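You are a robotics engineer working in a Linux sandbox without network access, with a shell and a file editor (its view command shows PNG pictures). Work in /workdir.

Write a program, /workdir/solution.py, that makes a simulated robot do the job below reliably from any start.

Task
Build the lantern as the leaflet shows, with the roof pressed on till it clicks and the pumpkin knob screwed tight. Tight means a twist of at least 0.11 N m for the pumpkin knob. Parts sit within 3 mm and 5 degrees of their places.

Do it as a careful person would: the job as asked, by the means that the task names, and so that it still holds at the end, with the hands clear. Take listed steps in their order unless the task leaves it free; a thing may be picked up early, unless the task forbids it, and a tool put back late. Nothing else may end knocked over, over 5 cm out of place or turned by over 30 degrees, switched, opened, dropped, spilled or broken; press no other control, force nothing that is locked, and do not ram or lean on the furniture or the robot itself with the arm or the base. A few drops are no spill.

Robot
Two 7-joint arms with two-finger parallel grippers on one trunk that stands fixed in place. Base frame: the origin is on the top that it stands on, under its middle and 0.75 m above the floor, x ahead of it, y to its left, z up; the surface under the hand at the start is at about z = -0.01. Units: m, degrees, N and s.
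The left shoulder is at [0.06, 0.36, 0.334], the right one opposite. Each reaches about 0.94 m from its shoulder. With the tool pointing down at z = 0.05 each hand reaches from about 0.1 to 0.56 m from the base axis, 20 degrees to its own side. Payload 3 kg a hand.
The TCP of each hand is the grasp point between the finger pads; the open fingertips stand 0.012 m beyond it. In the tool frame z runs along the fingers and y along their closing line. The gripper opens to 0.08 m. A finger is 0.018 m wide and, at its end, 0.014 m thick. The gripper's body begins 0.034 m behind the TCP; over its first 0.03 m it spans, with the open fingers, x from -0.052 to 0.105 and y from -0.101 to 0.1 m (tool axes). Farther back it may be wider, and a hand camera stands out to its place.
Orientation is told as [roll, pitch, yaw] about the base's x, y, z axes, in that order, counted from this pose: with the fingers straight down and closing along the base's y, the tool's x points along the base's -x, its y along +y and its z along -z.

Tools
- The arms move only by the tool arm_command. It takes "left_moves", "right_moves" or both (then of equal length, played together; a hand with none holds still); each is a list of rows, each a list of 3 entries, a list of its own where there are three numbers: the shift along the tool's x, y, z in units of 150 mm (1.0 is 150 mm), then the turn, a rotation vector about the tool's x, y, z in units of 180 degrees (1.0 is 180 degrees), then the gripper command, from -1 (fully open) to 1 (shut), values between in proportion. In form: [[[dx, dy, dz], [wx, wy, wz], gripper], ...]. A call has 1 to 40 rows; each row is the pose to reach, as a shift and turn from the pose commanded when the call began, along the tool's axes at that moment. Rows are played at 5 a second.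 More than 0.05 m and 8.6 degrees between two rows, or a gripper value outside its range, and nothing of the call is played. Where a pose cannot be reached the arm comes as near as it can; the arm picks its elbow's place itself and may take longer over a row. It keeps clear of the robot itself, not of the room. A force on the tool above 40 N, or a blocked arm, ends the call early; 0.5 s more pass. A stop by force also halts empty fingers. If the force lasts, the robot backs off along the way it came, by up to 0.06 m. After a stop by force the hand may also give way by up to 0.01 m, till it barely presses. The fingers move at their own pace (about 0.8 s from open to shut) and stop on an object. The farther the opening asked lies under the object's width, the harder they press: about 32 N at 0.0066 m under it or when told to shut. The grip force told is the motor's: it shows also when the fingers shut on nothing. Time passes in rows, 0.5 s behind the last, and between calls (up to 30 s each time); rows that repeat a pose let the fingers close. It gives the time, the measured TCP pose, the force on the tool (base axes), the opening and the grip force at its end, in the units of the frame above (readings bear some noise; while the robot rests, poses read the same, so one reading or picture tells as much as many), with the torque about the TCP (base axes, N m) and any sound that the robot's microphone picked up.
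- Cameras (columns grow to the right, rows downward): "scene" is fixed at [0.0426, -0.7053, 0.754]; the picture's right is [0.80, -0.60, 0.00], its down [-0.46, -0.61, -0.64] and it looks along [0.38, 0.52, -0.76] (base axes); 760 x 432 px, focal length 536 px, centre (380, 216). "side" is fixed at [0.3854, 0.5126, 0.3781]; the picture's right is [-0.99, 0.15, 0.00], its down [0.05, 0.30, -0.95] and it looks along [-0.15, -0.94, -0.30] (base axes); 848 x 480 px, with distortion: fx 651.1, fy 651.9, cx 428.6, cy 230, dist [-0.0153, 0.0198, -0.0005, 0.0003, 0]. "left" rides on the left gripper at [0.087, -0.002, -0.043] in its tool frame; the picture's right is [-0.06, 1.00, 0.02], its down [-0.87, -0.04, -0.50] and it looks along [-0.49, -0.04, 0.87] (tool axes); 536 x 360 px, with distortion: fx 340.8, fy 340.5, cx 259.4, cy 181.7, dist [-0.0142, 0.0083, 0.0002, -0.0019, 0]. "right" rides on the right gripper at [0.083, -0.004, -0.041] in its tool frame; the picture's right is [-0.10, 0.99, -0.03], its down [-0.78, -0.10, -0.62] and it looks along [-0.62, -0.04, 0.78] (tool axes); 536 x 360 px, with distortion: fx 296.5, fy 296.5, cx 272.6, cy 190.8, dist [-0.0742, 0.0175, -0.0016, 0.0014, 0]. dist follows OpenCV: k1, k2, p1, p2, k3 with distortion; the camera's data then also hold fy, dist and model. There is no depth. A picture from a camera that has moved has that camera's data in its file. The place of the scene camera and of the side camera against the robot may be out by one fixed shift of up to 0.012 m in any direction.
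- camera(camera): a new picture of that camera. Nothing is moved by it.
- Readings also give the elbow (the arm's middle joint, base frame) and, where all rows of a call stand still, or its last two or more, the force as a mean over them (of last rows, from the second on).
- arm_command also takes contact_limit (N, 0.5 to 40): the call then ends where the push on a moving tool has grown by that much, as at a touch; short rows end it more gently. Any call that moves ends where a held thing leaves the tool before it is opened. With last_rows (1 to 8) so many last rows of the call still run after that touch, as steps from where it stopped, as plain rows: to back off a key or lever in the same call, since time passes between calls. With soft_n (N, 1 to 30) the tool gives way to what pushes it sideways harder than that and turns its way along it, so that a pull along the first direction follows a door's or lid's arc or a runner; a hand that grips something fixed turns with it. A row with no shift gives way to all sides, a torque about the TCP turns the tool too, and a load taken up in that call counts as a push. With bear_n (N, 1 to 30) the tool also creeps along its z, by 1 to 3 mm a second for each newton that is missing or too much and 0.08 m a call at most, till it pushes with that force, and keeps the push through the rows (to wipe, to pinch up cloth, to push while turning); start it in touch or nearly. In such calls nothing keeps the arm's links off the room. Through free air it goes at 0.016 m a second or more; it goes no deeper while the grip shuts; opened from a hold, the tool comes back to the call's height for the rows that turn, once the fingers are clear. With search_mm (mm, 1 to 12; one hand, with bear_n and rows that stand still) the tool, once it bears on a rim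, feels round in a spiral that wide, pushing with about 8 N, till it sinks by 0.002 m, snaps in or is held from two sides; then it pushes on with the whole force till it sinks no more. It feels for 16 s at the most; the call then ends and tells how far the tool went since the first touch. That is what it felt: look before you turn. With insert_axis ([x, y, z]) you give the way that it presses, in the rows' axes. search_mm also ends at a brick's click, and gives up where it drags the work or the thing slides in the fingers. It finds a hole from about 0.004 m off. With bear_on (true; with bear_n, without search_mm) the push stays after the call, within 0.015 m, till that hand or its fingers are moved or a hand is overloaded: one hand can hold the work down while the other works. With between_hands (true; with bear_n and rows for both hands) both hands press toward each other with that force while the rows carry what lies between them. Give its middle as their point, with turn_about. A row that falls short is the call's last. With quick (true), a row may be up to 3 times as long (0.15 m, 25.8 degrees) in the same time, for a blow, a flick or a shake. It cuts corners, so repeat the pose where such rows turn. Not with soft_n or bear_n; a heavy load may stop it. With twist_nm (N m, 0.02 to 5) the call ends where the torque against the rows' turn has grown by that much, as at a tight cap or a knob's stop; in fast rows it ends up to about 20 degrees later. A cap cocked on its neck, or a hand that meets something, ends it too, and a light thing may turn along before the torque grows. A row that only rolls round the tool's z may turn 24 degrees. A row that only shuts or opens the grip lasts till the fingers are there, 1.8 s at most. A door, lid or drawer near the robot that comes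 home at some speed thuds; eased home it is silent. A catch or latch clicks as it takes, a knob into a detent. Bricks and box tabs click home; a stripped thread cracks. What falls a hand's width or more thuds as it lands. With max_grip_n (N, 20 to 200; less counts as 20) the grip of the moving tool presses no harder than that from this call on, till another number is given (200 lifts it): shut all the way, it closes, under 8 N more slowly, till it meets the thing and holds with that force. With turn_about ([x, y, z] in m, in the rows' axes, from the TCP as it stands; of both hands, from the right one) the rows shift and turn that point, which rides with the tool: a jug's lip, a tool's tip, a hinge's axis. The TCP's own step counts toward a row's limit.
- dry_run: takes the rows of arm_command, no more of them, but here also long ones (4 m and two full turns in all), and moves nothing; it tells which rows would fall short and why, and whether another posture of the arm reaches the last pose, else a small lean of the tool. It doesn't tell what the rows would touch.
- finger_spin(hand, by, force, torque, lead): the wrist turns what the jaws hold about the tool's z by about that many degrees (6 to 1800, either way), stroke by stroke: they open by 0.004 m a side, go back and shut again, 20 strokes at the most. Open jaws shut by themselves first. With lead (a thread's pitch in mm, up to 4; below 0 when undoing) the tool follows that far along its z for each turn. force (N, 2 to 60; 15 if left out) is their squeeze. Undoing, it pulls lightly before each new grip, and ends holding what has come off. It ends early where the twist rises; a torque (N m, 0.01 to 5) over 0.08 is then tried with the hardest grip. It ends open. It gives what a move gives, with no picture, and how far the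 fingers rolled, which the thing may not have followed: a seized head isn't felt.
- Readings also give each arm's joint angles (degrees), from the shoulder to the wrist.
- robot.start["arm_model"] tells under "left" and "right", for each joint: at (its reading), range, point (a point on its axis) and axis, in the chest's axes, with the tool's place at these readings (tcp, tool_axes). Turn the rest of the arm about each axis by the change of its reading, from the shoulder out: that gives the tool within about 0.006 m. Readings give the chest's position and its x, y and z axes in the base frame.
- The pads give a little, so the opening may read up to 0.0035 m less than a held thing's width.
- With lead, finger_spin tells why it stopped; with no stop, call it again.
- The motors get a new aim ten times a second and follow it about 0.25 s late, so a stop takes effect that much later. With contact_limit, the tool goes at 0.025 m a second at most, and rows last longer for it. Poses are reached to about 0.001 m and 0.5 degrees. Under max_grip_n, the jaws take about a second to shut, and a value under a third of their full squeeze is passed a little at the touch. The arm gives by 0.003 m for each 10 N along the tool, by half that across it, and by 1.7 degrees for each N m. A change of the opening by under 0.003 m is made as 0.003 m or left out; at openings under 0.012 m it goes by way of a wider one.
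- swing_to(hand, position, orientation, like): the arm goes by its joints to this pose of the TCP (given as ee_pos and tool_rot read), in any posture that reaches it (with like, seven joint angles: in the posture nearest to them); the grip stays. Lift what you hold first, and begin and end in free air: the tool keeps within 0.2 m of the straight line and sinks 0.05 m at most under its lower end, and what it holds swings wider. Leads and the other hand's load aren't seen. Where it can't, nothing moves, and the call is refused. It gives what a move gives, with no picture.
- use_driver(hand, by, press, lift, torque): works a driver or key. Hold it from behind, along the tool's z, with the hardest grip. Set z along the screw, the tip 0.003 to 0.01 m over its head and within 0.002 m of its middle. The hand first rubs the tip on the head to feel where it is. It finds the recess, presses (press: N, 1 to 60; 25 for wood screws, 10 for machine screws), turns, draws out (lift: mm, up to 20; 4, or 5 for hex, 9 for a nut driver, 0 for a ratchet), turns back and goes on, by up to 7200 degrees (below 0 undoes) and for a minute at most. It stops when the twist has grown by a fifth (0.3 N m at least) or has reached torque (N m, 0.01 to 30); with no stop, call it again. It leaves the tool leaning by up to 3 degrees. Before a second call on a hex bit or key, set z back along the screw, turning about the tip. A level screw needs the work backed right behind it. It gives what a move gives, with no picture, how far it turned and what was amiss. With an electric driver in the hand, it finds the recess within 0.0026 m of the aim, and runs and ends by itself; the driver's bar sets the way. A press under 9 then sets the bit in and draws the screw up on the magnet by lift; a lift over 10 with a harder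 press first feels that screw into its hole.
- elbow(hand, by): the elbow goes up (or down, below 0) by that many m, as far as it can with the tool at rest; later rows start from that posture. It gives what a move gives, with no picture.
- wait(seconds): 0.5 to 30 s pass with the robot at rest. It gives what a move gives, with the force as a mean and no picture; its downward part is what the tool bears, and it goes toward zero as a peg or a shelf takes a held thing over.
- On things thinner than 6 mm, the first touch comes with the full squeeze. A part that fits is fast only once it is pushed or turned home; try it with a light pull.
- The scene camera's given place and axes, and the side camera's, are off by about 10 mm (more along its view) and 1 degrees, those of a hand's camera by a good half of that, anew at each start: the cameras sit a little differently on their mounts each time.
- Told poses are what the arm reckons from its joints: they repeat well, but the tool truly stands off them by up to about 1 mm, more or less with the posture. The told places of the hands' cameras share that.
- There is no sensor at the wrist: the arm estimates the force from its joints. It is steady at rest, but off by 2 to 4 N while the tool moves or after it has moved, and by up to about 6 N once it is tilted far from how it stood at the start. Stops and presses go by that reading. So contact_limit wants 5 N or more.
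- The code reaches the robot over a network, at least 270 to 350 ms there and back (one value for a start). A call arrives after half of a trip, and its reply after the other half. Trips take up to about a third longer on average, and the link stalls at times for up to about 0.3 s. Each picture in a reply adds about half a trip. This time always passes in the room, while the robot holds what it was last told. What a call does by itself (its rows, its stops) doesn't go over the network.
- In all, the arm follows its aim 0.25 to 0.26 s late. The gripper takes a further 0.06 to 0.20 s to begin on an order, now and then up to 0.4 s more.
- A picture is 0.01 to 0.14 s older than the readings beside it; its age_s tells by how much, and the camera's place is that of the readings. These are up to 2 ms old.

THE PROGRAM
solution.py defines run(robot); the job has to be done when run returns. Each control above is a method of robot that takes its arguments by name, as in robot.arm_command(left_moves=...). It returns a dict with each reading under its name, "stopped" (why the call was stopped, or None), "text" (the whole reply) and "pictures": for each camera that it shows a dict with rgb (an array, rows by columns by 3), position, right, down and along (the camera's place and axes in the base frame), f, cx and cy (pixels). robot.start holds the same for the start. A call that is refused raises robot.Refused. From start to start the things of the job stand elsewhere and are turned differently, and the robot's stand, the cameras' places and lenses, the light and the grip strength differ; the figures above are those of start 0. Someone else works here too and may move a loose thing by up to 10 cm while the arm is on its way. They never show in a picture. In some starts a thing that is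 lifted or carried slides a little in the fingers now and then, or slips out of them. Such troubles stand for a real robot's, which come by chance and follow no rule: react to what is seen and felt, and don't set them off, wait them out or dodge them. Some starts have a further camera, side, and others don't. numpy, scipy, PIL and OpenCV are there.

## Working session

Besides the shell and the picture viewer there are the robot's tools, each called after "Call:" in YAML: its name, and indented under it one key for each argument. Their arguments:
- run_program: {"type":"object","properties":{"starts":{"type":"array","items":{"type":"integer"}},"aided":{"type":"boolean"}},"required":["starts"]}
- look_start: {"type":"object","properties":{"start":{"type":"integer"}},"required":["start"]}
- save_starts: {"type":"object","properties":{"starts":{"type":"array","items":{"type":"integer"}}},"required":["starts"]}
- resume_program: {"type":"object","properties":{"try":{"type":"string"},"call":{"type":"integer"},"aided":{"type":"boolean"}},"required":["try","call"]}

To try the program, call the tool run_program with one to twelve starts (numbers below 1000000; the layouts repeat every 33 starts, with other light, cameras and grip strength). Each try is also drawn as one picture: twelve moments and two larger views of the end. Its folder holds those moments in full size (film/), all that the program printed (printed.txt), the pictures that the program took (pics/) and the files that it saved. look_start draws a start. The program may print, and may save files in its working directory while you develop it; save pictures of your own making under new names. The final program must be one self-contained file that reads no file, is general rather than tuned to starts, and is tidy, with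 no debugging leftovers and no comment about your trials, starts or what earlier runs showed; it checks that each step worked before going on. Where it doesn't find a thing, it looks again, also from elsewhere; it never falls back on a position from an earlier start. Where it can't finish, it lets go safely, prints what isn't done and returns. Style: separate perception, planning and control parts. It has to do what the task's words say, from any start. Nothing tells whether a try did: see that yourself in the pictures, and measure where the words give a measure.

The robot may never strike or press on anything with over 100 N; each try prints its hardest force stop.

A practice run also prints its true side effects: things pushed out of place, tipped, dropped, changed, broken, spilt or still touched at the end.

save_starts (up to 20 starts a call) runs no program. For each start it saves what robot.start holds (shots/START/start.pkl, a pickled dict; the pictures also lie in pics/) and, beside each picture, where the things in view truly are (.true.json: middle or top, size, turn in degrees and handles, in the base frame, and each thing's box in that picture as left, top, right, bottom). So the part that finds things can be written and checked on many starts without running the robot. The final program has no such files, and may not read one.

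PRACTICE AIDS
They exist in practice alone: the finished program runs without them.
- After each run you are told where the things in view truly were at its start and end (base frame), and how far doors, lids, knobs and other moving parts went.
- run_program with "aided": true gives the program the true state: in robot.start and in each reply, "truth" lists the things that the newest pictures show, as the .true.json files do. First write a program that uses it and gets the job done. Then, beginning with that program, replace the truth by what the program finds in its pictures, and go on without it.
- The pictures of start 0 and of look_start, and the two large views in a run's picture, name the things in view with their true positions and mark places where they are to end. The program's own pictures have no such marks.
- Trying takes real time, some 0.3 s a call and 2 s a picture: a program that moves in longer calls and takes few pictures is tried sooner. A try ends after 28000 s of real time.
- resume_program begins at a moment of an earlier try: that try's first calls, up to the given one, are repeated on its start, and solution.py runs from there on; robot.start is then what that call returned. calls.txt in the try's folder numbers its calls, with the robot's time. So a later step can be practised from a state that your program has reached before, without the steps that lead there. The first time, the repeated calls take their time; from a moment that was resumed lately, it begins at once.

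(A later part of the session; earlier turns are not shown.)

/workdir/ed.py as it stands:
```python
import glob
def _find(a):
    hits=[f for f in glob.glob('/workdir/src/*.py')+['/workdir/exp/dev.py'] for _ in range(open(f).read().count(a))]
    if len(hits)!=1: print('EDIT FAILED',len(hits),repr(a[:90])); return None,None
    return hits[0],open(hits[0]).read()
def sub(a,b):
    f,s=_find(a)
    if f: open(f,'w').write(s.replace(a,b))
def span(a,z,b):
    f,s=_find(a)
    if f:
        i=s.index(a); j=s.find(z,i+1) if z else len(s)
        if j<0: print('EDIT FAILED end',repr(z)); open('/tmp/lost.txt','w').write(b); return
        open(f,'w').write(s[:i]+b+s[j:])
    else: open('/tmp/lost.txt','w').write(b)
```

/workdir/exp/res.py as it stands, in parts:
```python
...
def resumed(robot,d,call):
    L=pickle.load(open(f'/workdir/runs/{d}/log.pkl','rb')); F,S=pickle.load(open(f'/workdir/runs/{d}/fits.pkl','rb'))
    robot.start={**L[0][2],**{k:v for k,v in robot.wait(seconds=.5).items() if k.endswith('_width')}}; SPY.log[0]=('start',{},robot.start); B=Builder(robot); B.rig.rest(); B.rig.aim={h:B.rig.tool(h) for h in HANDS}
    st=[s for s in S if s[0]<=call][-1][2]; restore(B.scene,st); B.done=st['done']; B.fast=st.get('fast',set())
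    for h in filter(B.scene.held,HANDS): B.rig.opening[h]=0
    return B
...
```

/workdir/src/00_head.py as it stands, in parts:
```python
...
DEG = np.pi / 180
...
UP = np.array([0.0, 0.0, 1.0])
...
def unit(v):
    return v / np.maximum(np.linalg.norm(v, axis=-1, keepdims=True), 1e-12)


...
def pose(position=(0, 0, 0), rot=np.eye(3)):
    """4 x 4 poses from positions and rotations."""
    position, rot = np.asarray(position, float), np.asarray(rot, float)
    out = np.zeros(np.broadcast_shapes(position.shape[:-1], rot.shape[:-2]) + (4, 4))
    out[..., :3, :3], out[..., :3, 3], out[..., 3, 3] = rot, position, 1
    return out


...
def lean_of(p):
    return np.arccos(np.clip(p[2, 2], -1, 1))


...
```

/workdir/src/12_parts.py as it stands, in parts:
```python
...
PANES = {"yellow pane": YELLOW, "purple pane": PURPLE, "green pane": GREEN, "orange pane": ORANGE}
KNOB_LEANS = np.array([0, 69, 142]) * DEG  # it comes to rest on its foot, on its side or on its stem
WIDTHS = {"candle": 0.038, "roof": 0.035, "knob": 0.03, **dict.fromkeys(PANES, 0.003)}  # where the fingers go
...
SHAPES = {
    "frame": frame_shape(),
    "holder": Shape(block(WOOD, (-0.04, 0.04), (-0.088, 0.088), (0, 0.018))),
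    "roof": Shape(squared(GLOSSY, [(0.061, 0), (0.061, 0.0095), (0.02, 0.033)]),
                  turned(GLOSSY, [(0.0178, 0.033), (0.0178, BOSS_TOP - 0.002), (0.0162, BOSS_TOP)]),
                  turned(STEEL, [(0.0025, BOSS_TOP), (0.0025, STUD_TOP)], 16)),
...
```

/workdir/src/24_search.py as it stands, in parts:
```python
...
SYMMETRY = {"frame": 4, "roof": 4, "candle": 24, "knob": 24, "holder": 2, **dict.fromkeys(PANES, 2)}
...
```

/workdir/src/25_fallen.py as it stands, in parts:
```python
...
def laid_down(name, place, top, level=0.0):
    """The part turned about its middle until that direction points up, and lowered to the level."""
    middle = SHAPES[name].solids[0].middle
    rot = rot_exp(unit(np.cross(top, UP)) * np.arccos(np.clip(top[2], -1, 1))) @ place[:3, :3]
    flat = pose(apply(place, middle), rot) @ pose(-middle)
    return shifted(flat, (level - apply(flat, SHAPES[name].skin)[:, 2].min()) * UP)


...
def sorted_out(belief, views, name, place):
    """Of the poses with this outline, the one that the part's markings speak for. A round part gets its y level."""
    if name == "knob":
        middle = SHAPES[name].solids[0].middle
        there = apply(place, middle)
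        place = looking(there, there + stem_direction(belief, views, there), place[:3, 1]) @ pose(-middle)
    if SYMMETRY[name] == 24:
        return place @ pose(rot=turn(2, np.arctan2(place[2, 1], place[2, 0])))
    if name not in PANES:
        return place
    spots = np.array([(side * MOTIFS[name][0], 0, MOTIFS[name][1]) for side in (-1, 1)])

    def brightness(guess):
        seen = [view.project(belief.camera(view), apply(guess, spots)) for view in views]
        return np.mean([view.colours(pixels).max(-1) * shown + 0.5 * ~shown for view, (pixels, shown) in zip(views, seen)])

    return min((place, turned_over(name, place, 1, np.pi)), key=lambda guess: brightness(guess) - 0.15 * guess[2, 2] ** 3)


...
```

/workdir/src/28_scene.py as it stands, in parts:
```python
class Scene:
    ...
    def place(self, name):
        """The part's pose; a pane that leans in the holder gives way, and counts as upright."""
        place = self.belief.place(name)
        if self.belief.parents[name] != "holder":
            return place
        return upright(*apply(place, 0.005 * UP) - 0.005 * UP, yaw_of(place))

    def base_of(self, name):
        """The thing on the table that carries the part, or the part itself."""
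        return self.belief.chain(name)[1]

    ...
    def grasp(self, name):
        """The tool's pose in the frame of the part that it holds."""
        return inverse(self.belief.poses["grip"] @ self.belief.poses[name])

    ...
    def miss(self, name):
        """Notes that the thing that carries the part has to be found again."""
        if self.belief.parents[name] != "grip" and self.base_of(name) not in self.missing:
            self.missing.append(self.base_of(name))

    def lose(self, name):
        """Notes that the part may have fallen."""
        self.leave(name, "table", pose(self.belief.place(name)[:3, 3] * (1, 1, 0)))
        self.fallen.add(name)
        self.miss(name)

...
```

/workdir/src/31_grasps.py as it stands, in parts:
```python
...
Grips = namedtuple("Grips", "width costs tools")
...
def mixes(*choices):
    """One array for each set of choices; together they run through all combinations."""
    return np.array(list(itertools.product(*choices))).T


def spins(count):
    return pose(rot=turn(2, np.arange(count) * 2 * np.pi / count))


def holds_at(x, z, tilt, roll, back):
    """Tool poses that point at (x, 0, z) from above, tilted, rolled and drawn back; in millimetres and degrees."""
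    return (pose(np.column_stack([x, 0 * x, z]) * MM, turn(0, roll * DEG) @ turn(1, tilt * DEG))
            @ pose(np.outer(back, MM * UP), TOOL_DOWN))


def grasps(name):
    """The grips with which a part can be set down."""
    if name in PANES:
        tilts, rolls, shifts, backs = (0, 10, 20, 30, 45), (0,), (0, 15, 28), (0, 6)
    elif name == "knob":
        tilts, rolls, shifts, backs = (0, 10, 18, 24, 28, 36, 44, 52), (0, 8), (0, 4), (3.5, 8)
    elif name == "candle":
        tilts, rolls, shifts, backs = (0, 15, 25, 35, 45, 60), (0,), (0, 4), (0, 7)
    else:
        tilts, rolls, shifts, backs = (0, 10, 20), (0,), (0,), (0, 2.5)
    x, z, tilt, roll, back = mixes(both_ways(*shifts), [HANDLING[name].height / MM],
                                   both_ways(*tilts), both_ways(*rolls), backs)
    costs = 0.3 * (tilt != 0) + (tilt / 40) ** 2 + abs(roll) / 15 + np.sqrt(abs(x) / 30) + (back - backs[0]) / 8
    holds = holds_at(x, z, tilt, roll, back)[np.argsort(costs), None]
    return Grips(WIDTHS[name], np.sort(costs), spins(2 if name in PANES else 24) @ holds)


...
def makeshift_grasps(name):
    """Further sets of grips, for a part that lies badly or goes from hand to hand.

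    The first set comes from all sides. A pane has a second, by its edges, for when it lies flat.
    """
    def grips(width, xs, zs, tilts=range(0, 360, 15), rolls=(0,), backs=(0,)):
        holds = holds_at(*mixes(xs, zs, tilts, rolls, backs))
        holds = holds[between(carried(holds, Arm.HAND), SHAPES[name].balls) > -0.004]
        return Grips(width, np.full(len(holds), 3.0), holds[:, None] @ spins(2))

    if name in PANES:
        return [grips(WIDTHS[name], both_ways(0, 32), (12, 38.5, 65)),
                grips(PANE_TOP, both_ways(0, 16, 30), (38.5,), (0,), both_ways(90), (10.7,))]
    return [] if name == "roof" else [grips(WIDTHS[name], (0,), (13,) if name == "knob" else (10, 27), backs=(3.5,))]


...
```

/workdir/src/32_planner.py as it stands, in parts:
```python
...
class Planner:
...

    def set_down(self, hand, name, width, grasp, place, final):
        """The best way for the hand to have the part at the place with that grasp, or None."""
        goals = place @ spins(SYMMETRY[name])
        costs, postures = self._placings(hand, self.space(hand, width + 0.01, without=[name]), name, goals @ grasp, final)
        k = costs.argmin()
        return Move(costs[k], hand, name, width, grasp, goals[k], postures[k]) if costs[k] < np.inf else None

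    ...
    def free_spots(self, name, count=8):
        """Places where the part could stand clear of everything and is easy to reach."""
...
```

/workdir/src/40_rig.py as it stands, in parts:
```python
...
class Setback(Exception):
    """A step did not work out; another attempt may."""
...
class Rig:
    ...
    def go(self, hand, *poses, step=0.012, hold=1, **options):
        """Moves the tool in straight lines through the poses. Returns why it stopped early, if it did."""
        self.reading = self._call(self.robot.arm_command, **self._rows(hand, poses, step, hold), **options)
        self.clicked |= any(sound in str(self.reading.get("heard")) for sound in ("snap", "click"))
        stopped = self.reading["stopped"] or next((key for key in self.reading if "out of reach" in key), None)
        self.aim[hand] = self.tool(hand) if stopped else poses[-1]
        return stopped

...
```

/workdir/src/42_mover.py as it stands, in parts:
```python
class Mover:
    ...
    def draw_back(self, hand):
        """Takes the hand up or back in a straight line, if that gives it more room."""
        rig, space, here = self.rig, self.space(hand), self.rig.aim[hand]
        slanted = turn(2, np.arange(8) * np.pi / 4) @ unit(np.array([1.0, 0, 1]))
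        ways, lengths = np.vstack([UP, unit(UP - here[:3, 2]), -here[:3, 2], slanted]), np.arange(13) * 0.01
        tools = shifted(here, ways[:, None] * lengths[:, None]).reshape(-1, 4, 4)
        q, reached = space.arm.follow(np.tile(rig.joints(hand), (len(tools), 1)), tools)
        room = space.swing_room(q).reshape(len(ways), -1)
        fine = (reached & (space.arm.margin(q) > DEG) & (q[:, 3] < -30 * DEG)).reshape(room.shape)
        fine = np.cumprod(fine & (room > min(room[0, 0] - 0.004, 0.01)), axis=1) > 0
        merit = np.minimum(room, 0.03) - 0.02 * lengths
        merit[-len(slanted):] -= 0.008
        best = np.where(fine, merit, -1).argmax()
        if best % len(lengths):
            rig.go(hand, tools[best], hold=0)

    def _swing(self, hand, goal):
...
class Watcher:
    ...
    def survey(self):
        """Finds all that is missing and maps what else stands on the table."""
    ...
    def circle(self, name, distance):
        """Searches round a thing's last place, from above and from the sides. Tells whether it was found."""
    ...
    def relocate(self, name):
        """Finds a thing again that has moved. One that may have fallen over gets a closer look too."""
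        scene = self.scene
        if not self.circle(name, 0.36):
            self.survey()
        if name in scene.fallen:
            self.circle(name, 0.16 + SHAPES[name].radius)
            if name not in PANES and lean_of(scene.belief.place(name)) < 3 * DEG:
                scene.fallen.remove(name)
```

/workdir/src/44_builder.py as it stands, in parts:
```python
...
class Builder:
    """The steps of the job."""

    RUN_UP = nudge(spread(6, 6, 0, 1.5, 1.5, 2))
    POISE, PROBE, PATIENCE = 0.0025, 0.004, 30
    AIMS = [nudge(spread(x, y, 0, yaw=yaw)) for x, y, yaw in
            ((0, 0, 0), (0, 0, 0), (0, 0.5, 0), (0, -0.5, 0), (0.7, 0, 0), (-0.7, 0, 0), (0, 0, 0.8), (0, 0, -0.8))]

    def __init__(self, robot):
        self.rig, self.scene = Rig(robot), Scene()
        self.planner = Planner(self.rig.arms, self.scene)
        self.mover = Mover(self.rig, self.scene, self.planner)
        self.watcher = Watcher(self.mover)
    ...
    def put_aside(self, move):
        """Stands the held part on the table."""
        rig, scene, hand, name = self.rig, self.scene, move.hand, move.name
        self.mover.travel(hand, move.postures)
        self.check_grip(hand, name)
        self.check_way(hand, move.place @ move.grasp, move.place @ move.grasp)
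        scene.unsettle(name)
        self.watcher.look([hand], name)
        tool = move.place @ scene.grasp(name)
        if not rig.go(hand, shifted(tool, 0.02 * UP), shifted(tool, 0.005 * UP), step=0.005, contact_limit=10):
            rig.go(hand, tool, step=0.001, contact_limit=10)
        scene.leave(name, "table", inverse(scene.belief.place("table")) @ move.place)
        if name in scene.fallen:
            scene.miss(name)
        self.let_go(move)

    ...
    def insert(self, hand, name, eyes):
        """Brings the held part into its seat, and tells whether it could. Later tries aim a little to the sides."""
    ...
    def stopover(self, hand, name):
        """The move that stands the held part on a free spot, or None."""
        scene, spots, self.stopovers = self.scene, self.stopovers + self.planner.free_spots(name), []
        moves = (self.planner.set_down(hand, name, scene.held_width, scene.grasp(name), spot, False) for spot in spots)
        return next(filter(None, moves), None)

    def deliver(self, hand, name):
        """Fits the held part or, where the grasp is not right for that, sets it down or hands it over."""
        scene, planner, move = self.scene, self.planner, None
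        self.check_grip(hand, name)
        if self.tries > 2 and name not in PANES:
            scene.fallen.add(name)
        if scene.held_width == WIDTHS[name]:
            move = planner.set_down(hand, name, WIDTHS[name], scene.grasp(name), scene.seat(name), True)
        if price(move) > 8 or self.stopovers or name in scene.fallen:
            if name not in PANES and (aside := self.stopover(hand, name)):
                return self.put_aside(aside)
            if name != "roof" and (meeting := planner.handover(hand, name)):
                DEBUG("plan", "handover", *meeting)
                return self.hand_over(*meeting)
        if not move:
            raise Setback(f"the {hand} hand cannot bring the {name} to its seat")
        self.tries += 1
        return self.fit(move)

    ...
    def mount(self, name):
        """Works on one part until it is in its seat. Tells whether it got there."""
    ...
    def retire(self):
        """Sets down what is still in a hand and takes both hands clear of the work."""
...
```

```bash
cd /workdir && cat > /tmp/e.py <<'EOF'
from ed import *
sub('''    return [] if name == "roof" else [grips(WIDTHS[name], (0,), (13,) if name == "knob" else (10, 27), backs=(3.5,))]
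''','''    if name == "knob":
        slants = np.outer(range(60, 180, 10), (-1, 1)).ravel()
        tools = spins(24) @ holds_at(*mixes((0,), (13,), slants, (0,), (3.5,)))[:, None]
        return [Grips(WIDTHS[name], abs(slants) / 15 - 3, tools)]
    return [] if name == "roof" else [grips(WIDTHS[name], (0,), (10, 27), backs=(3.5,))]


def attitudes(name, grasp):
    """The poses in which a held part may be left on a spot. The knob is righted in stages if need be."""
    wrist = unit(-grasp[:3, 2] * (1, 1, 0))
    leans = np.insert(KNOB_LEANS, 2, KNOB_LEANS[1:].mean()) if name == "knob" else [0]
    return [laid_down(name, pose(), np.cos(lean) * UP + np.sin(lean) * wrist) for lean in leans]
''')
sub('(0, 10, 18, 24, 28, 36, 44, 52), (0, 8), (0, 4), (3.5, 8)','(0, 10, 18, 24, 28, 36, 44, 48, 52), (0, 8), (0, 4), (3.5, 7.5)')
sub('''    def set_down(self, hand, name, width, grasp, place, final):
        """The best way for the hand to have the part at the place with that grasp, or None."""
        goals = place @ spins(SYMMETRY[name])
''','''    def set_down(self, hand, name, width, grasp, place, final, attitude=pose()):
        """The best way for the hand to have the part at the place with that grasp, or None."""
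        goals = place @ spins(SYMMETRY[name]) @ attitude
''')
span('''        """The move that stands the held part on a free spot, or None."""''','''    def deliver(''','''        """The move that sets the held part on a free spot, or None."""
        scene, spots, self.stopovers = self.scene, self.stopovers + self.planner.free_spots(name), []
        moves = (self.planner.set_down(hand, name, scene.held_width, scene.grasp(name), spot, False, attitude)
                 for attitude in attitudes(name, scene.grasp(name)) for spot in spots)
        return next(filter(None, moves), None)

''')
sub('''            if name != "roof" and (meeting''','''            if name not in ("roof", "knob") and (meeting''')
sub('''        """Stands the held part on the table."""''','''        """Sets the held part on the table."""')
sub('''        lies = belief.parents[name] == "table" and (abs(belief.place(name)[2, 1]) > 0.8 if pane else name != "roof")
        stages = ([[(name, 0.04), (name, 0.06)], [(name, 0.1)]] * bool(lies and (stuck or now > 12 and not pane))
''','''        slides = {"candle": now > 12, "knob": now > 12 and not self.scene.caution, "roof": False}.get(
            name, stuck and abs(belief.place(name)[2, 1]) > 0.8)
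        stages = ([[(name, 0.04), (name, 0.06)], [(name, 0.1)]] * bool(slides and belief.parents[name] == "table")
''')
sub('''        if self.belief.parents[name] != "grip" and self.base_of(name) not in self.missing:
            self.missing.append(self.base_of(name))
''','''        if self.belief.parents[name] != "grip" and self.base_of(name) not in self.missing:
            self.missing.append(self.base_of(name))
            self.fallen |= {self.base_of(name)} & {"knob"}
''')
sub('''        """Notes that the thing that carries the part has to be found again."""''','''        """Notes that the thing that carries the part has to be found again. A knob that has moved may have tipped."""')
sub('''        if best % len(lengths):
            rig.go(hand, tools[best], hold=0)
''','''        if best % len(lengths) and "left the" in (rig.go(hand, tools[best], hold=0) or ""):
            raise Setback(f"the {hand} hand has lost its load")
''')
span('''        scene = self.scene
        if not self.circle(name, 0.36):''',None,'''        scene = self.scene
        for thorough in (False, True):
            if thorough or not self.circle(name, 0.36):
                scene.miss(name)
                self.survey()
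            if name not in scene.fallen or self.circle(name, 0.16 + SHAPES[name].radius):
                break
        if name not in PANES and lean_of(scene.belief.place(name)) < 3 * DEG:
            scene.fallen.discard(name)


''')
sub('POISE, PROBE, PATIENCE = 0.0025, 0.004, 30','POISE, PROBE, PATIENCE = 0.0025, 0.004, 60')
EOF
PYTHONPATH=. python3 /tmp/e.py; ./mk exp/dev.py; grep -h -o "'stopped': '[^']*'" runs/037*/printed.txt 2>/dev/null | sed 's/[0-9.]\+/N/g' | sort | uniq -c | sort -rn | head; ls; cat exp/x3.py exp/res.py
```

```text
      4 'stopped': 'stopped in row N (right hand): the held thing left the tool; the commanded pose is now the measured one'
      1 'stopped': 'stopped in row N (right hand): the arm was blocked (forearm on something outside); the commanded pose is now the measured one'
      1 'stopped': 'stopped in row N (left hand): the held thing left the tool; the commanded pose is now the measured one'
      1 'stopped': 'stopped (right hand): the held thing left the tool; the commanded pose is now the measured one'
__pycache__
crop.py
crop2.py
dg
e1.py
ed.py
exp
fy.py
g0.py
g1.py
g2.py
g3.py
g4.py
k2.py
k3.py
lay.py
lib.py
mk
mont.py
nr.py
old
ov.py
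p5
par
pics
pr
rp.py
runs
seg
sh
shots
sl.py
solution.py
src
start0
sw.py
sw2.py
sw3.py
sw4.py
sw5.py
sw6.py
sw7.py
swP.npy
t1.py
t10.py
t11.py
t12.py
t13.py
t14.py
t15.py
t16.py
t17.py
t18.py
t19.py
t2.py
t20.py
t21.py
t22.py
t23.py
t24.py
t24b.py
t24c.py
t25.py
t26.py
t27.py
t28.py
t3.py
t4.py
t5.py
t5lib.py
t6.py
t7.py
t8.py
t9.py
top.py
tr.py
v
why.py
zm.py
def _run(robot):
    for d,call,name in (('027_start28',262,'green pane'),('026_start19',308,'orange pane'),('026_start21',185,'purple pane')):
        L=pickle.load(open(f'/workdir/runs/{d}/log.pkl','rb')); r=[r for c,_,r in L[:call+1] if isinstance(r,dict) and 'left_ee_pos' in r][-1]
        if np.linalg.norm(np.subtract(r['left_ee_pos'],robot.wait(seconds=.5)['left_ee_pos']))<.01: break
    print(d); B=resumed(robot,d,call); B.scene.lose(name)
    all(map(B.mount,[n for n in SEATS if n not in B.done][:1])); B.retire(); print(B.done)

def restore(sc,st):
    sc.belief=Belief(st['poses'],st['parents'],st['cov']); sc.stances,sc.homes=dict(st['stances']),dict(st['homes']); c=st['clutter']; sc.clutter=np.pad(c,((0,0),(0,4-c.shape[1]))); sc.serial=itertools.count(10000)
    sc.mapped=len(c)>0; sc.missing=list(st.get('missing',[])); sc.fallen=set(st.get('fallen',[])); sc.held_width=st.get('held_width',WIDTHS[(sc.belief.children('grip')+['knob'])[0]])
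def resumed(robot,d,call):
    L=pickle.load(open(f'/workdir/runs/{d}/log.pkl','rb')); F,S=pickle.load(open(f'/workdir/runs/{d}/fits.pkl','rb'))
    robot.start={**L[0][2],**{k:v for k,v in robot.wait(seconds=.5).items() if k.endswith('_width')}}; SPY.log[0]=('start',{},robot.start); B=Builder(robot); B.rig.rest(); B.rig.aim={h:B.rig.tool(h) for h in HANDS}
    st=[s for s in S if s[0]<=call][-1][2]; restore(B.scene,st); B.done=st['done']; B.fast=st.get('fast',set())
    for h in filter(B.scene.held,HANDS): B.rig.opening[h]=0
    return B
def T(name):
    t=[t for t in SPY.camera(camera='scene').get('truth',[])+SPY.camera(camera='left').get('truth',[]) if t['name']==name]; print('TRUTH',t[:1]); return t[0] if t else None  File "/tmp/e.py", line 45
    sub('''        """Notes that the thing that carries the part has to be found again."""''','''        """Notes that the thing that carries the part has to be found again. A knob that has moved may have tipped."""')
                                                                                                                                                                                                                       ^
SyntaxError: unterminated string literal (detected at line 45)
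```

```bash
cd /workdir && python3 - <<'EOF'
s=open('/tmp/e.py').read().replace('tipped."""\')','tipped."""\'\'\')')
open('/tmp/e.py','w').write(s)
EOF
PYTHONPATH=. python3 /tmp/e.py; cat > exp/x4.py <<'EOF'

def _run(robot):
    B=resumed(robot,'037_start6',580); B.scene.lose('knob')
    B.mount('knob'); B.retire(); print(B.done)
EOF
./mk exp/dev.py exp/res.py exp/x4.py; cat dg; cat seg; grep -n "STEP\|SLIP\|Setback" runs/037_start6/printed.txt | sed -n 14,26p | cut -c1-150
```

```text
#!/usr/bin/env python3
"""dg [RUN] : digest of all starts of a run"""
import glob,sys,re
run=sys.argv[1] if len(sys.argv)>1 else sorted(glob.glob('/workdir/runs/*'))[-1].split('/')[-1][:3]
for d in sorted(glob.glob(f'/workdir/runs/{int(run):03d}_*'),key=lambda d:int(re.findall(r'\d+',d)[1])):
    t=open(d+'/printed.txt').read(); out=[]; last=None; n='0'
    for l in t.splitlines():
        if m:=re.match(r'  #(\d+)',l): n=m[1]
        if m:=re.match(r'STEP (\w+).* at (\d+)',l):
            if m[1]!=last: out.append(f'[{m[1]}@{m[2]}]'); last=m[1]
        elif 'REFUSED' in l: out+=[f'ref@{n}']*(not out or not out[-1].startswith('ref@'))
        elif l.startswith('  #') and (m:=re.search(r"'stopped': '[^:]*: (.{0,28})",l)): out.append(f'<{m[1]}@{n}>')
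        elif l.startswith('  #') and (m:=re.search(r"'heard': (.{0,28})",l)): out.append(f'~{m[1]}@{n}')
        elif l.startswith('CRASH'): out.append('\n'+'\n'.join(x for x in t[t.index('CRASH'):].strip().splitlines()[-7:] if '^^' not in x)); break
        elif l.strip() and not l.startswith((' ','stroke')): out.append(l.replace('Setback: ','!')[:110]+'@'+n)
    print(d.split('_')[-1],' '.join(out))
#!/usr/bin/env python3
"""seg RUN_START a b [regex to drop]"""
import sys,re,glob
r,s=sys.argv[1].split('_'); a,b=map(int,sys.argv[2:4]); n=0; drop=sys.argv[4] if len(sys.argv)>4 else 'camera'
for l in open('/workdir/runs/%03d_start%s/printed.txt'%(int(r),s)):
    if m:=re.match(r'  #(\d+)',l): n=int(m[1])
    if a<=n<=b and l.strip() and not re.search(drop,l):
        l=re.sub(r' +',' ',l.strip()).replace('arm_command','go').replace('swing_to','sw'); l=re.sub(r'(left|right) \d+\.\d ',lambda m:m[1][0].upper()+' ',l).replace(', ',' ')
        print(l[:230])
173:Setback: the right hand did not get hold of the candle
174:STEP candle at 173 cpu 212
189:STEP candle at 189 cpu 217
204:STEP candle at 202 cpu 237
229:STEP candle at 225 cpu 241
268:STEP yellow pane at 257 cpu 243
283:STEP yellow pane at 269 cpu 246
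344:STEP purple pane at 320 cpu 250
357:STEP purple pane at 331 cpu 253
412:STEP green pane at 376 cpu 257
425:STEP green pane at 387 cpu 260
480:STEP orange pane at 432 cpu 264
493:STEP orange pane at 443 cpu 267  File "/tmp/e.py", line 63
    ''')
    ^
SyntaxError: unterminated triple-quoted string literal (detected at line 64)
```

Call:
resume_program:
  try: "037_start6"
  call: 581
  aided: true

```text
start 6: the program ran to its end; ended at 1294 s after 67 calls; force stops 0; side effects: lantern knob is still touched; picture: runs/039_start6/film.png
truly, at the start (base frame, m): lantern frame middle [0.357, -0.325, 0.037], turned -130.0 degrees; battery candle middle [0.176, -0.439, 0.027], turned -105.0 degrees; orange pane middle [0.243, -0.536, 0.036], turned 87.0 degrees; green pane middle [0.339, -0.541, 0.036], turned 87.0 degrees; purple pane middle [0.289, -0.539, 0.036], turned -93.0 degrees; yellow pane middle [0.381, -0.544, 0.036], turned -93.0 degrees; lantern roof middle [0.297, -0.146, 0.022], turned -92.0 degrees; pumpkin knob middle [0.065, -0.478, 0.006], turned 48.0 degrees; skeleton arm middle [0.279, -0.69, 0.087], turned -86.0 degrees; pane holder middle [0.314, -0.54, 0.0], turned -93.0 degrees; thumb knob middle [0.424, -0.017, 0.011], turned 82.0 degrees; skeleton arm middle [0.235, -0.693, 0.087], turned -86.0 degrees; green spider leg middle [0.325, 0.048, 0.024], turned -86.0 degrees; sweet dish middle [0.424, 0.098, 0.006], turned 94.0 degrees; limb holder middle [0.235, -0.697, 0.026], turned -86.0 degrees; lantern leaflet middle [0.579, -0.281, 0.124], turned -94.0 degrees
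truly, at the end (base frame, m): lantern frame middle [0.356, -0.325, 0.037], turned -130.0 degrees; battery candle middle [0.356, -0.325, 0.041], turned 20.0 degrees; orange pane middle [0.325, -0.362, 0.044], turned 140.0 degrees; green pane middle [0.393, -0.356, 0.044], turned -130.0 degrees; purple pane middle [0.387, -0.288, 0.044], turned -40.0 degrees; yellow pane middle [0.32, -0.295, 0.044], turned 50.0 degrees; lantern roof middle [0.356, -0.325, 0.108], turned -40.0 degrees; pumpkin knob middle [-0.031, -0.543, 0.073], turned 125.0 degrees; skull middle [0.018, -0.717, 0.014], turned -96.0 degrees; skeleton leg middle [0.157, -0.678, 0.036], turned -86.0 degrees; skeleton leg middle [0.16, -0.726, 0.036], turned -86.0 degrees; vertebra middle [0.021, -0.813, -0.003], turned -60.0 degrees; skeleton arm middle [0.235, -0.693, 0.087], turned -86.0 degrees; limb holder middle [0.235, -0.697, 0.026], turned -86.0 degrees; skeleton arm middle [0.279, -0.69, 0.087], turned -86.0 degrees; pane holder middle [0.314, -0.54, 0.0], turned -93.0 degrees
```

```bash
cd /workdir && d=$(ls -d runs/* | tail -1); echo $d; grep -E "STEP|SLIP|Setback|PLAN|find|CRASH|Error|stopped|seated" $d/printed.txt | cut -c1-220 | head -60
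```

```text
runs/039_start6
STEP knob at 2 cpu 0
  find knob [0.9  0.9  0.81 0.81]
  find knob [0.92 0.91 0.82 0.81]
STEP knob at 21 cpu 4
  PLAN shove [('right', 'knob', 2.4, 0, [18.0, -4.0, -11.0], [-0.1, -0.7, 0.7], [-109, 14, 0, -165, 1, 129, 0])]
STEP knob at 40 cpu 56
  find knob [0.77 0.76 0.76 0.75]
  find knob [0.75 0.74 0.69 0.69]
STEP knob at 56 cpu 59
  PLAN knob [('right', 'knob', 4.3, 30, [3.0, 0.0, 11.0], [-0.9, 0.0, 0.5], [-108, 18, -10, -165, 34, 139, -7]), None]
STEP knob at 67 cpu 65
Setback: the right hand cannot bring the knob to its seat
STEP knob at 67 cpu 70
Setback: the right hand cannot bring the knob to its seat
STEP knob at 67 cpu 76
Setback: the right hand cannot bring the knob to its seat
STEP knob at 67 cpu 81
Setback: the right hand cannot bring the knob to its seat
STEP knob at 67 cpu 86
Setback: the right hand cannot bring the knob to its seat
STEP knob at 67 cpu 92
Setback: the right hand cannot bring the knob to its seat
STEP knob at 67 cpu 97
Setback: the right hand cannot bring the knob to its seat
STEP knob at 67 cpu 103
Setback: the right hand cannot bring the knob to its seat
STEP knob at 67 cpu 108
Setback: the right hand cannot bring the knob to its seat
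STEP knob at 67 cpu 114
Setback: the right hand cannot bring the knob to its seat
STEP knob at 67 cpu 119
Setback: the right hand cannot bring the knob to its seat
STEP knob at 67 cpu 125
Setback: the right hand cannot bring the knob to its seat
STEP knob at 67 cpu 131
Setback: the right hand cannot bring the knob to its seat
STEP knob at 67 cpu 137
Setback: the right hand cannot bring the knob to its seat
STEP knob at 67 cpu 142
Setback: the right hand cannot bring the knob to its seat
STEP knob at 67 cpu 147
Setback: the right hand cannot bring the knob to its seat
STEP knob at 67 cpu 153
Setback: the right hand cannot bring the knob to its seat
STEP knob at 67 cpu 158
Setback: the right hand cannot bring the knob to its seat
STEP knob at 67 cpu 164
Setback: the right hand cannot bring the knob to its seat
STEP knob at 67 cpu 169
Setback: the right hand cannot bring the knob to its seat
STEP knob at 67 cpu 175
Setback: the right hand cannot bring the knob to its seat
STEP knob at 67 cpu 180
Setback: the right hand cannot bring the knob to its seat
STEP knob at 67 cpu 185
Setback: the right hand cannot bring the knob to its seat
STEP knob at 67 cpu 191
Setback: the right hand cannot bring the knob to its seat
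STEP knob at 67 cpu 196
Setback: the right hand cannot bring the knob to its seat
```

```bash
cd /workdir && grep -n -o '.\{0,30\}"""'"'"'.\{0,12\}' /tmp/e.py; sed -n 45,63p /tmp/e.py | cut -c1-60,180-260
```

```text
24: part on a free spot, or None."""''','''    de
32:ds the held part on the table."""''','''      
32:ts the held part on the table."""')
45:he part has to be found again."""''','''      
45:hat has moved may have tipped."""''')
sub('''        """Notes that the thing that carries the partat has moved may have tipped."""''')
sub('''        if best % len(lengths):
            rig.go(hand, tools[best], hold=0)
''','''        if best % len(lengths) and "left the" in (rig
            raise Setback(f"the {hand} hand has lost its loa
''')
span('''        scene = self.scene
        if not self.circle(name, 0.36):''',None,'''        s
        for thorough in (False, True):
            if thorough or not self.circle(name, 0.36):
                scene.miss(name)
                self.survey()
            if name not in scene.fallen or self.circle(name,
                break
        if name not in PANES and lean_of(scene.belief.place(
            scene.fallen.discard(name)


''')
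```

```bash
cd /workdir && python3 - <<'EOF'
s=open('/tmp/e.py').read().replace('table."""\')','table."""\'\'\')')
open('/tmp/e.py','w').write(s)
EOF
PYTHONPATH=. python3 /tmp/e.py && ./mk exp/dev.py exp/res.py exp/x4.py && grep -c attitudes solution.py; cat > last <<'EOF'
#!/bin/bash
d=$(ls -d /workdir/runs/* | tail -1); echo $d; grep -E "STEP|SLIP|Setback|PLAN|find|CRASH|Error|stopped|seated" $d/printed.txt | sed 's/ cpu.*//' | cut -c1-200 | awk '!(s[$0]++)' | head -${1:-50}
EOF
chmod +x last
```

```text
2
```

Call:
resume_program:
  try: "037_start6"
  call: 581
  aided: true

```text
start 6: the program ran to its end; ended at 1934 s after 440 calls; force stops 0; side effects: none; picture: runs/040_start6/film.png
truly, at the start (base frame, m): lantern frame middle [0.357, -0.325, 0.037], turned -130.0 degrees; battery candle middle [0.176, -0.439, 0.027], turned -105.0 degrees; orange pane middle [0.243, -0.536, 0.036], turned 87.0 degrees; green pane middle [0.339, -0.541, 0.036], turned 87.0 degrees; purple pane middle [0.289, -0.539, 0.036], turned -93.0 degrees; yellow pane middle [0.381, -0.544, 0.036], turned -93.0 degrees; lantern roof middle [0.297, -0.146, 0.022], turned -92.0 degrees; pumpkin knob middle [0.065, -0.478, 0.006], turned 48.0 degrees; skeleton arm middle [0.279, -0.69, 0.087], turned -86.0 degrees; pane holder middle [0.314, -0.54, 0.0], turned -93.0 degrees; thumb knob middle [0.424, -0.017, 0.011], turned 82.0 degrees; skeleton arm middle [0.235, -0.693, 0.087], turned -86.0 degrees; green spider leg middle [0.325, 0.048, 0.024], turned -86.0 degrees; sweet dish middle [0.424, 0.098, 0.006], turned 94.0 degrees; limb holder middle [0.235, -0.697, 0.026], turned -86.0 degrees; lantern leaflet middle [0.579, -0.281, 0.124], turned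 -94.0 degrees
truly, at the end (base frame, m): lantern frame middle [0.356, -0.325, 0.037], turned -135.0 degrees; orange pane middle [0.322, -0.359, 0.044], turned 135.0 degrees; green pane middle [0.39, -0.359, 0.044], turned -135.0 degrees; purple pane middle [0.39, -0.29, 0.044], turned -45.0 degrees; yellow pane middle [0.322, -0.292, 0.044], turned 45.0 degrees; lantern roof middle [0.356, -0.325, 0.108], turned -45.0 degrees; pumpkin knob middle [0.356, -0.325, 0.144], turned -154.0 degrees; lantern leaflet middle [0.579, -0.281, 0.124], turned -94.0 degrees; pane holder middle [0.314, -0.54, 0.0], turned -93.0 degrees; green spider leg middle [0.199, 0.04, 0.024], turned -86.0 degrees; green spider leg middle [0.241, 0.043, 0.024], turned -86.0 degrees; green spider leg middle [0.283, 0.046, 0.024], turned -86.0 degrees; thumb knob middle [0.424, -0.017, 0.011], turned 82.0 degrees; green leg holder middle [0.26, 0.072, 0.004], turned -86.0 degrees; skeleton arm middle [0.279, -0.69, 0.087], turned -86.0 degrees; skeleton arm middle [0.235, -0.693, 0.087], turned -86.0 degrees
```

```bash
cd /workdir && ./last
```

```text
/workdir/runs/040_start6
STEP knob at 2
  find knob [0.9  0.88 0.81 0.79]
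  find knob [0.92 0.92 0.83 0.82]
STEP knob at 21
  PLAN knob [None, None]
Setback: neither hand has room to get the knob to its seat
  PLAN shove [('right', 'knob', 2.4, 0, [17.0, -4.0, -12.0], [-0.1, -0.7, 0.7], [-110, 14, 0, -165, 1, 129, 0])]
STEP knob at 38
  find knob [0.79 0.78 0.72 0.71]
  find knob [0.78 0.77 0.  ]
STEP knob at 54
  PLAN knob [('right', 'knob', 6.1, 30, [3.0, 0.0, 11.0], [-0.9, 0.0, 0.5], [-95, 14, -10, -170, 24, 151, -7]), None]
STEP knob at 65
  #76 arm_command right 1309.2 [0.2751, -0.0915, 0.0137] [0.2, 51.1, -14.8] q [ 16  30  18 140  35  54  17]  F [1.0, -1.1, 3.9] 0.03 g 0.0295 39.1 {'stopped': "stopped in row 6 (right hand): the force
STEP knob at 78
  find knob [0.81 0.81 0.74 0.72]
  find knob [0.67 0.65 0.62 0.6 ]
STEP knob at 96
  PLAN knob [('left', 'knob', 6.0, 30, [10.0, -3.0, 18.0], [-0.8, 0.2, -0.6], [-108, 36, 34, -133, 36, 158, -97]), ('left', 'knob', 6.0, 30, [10.0, -3.0, 18.0], [-0.8, 0.2, -0.6], [-108, 36, 34, -133,
STEP knob at 112
  #118 arm_command left 1415.4 [0.2032, -0.0902, 0.011] [-0.2, 52.2, -75.2] q [68 50  6 95 -5 87  1]  F [-1.1, -2.5, 0.3] -0.06 g 0.0293 38.9 {'stopped': "stopped in row 7 (left hand): the force on th
STEP knob at 120
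  find knob [0.88 0.87 0.78 0.78]
  find knob [0.91 0.91 0.8  0.8 ]
STEP knob at 137
  PLAN knob [('left', 'knob', 0.2, 30, [0.0, 0.0, 16.0], [0.0, 0.0, -1.0], [-72, 28, 0, -141, 0, 169, -15]), None]
STEP knob at 148
  seated knob [[-0.07, 0.03, 0.06], [-0.07, 0.03, -0.21], [-0.07, 0.03, -0.1], [-0.07, 0.03, -0.05]]
```

```bash
cd /workdir && cp -r src old/src_040 && ./mk exp/dev.py
```

```text
(no output)
```

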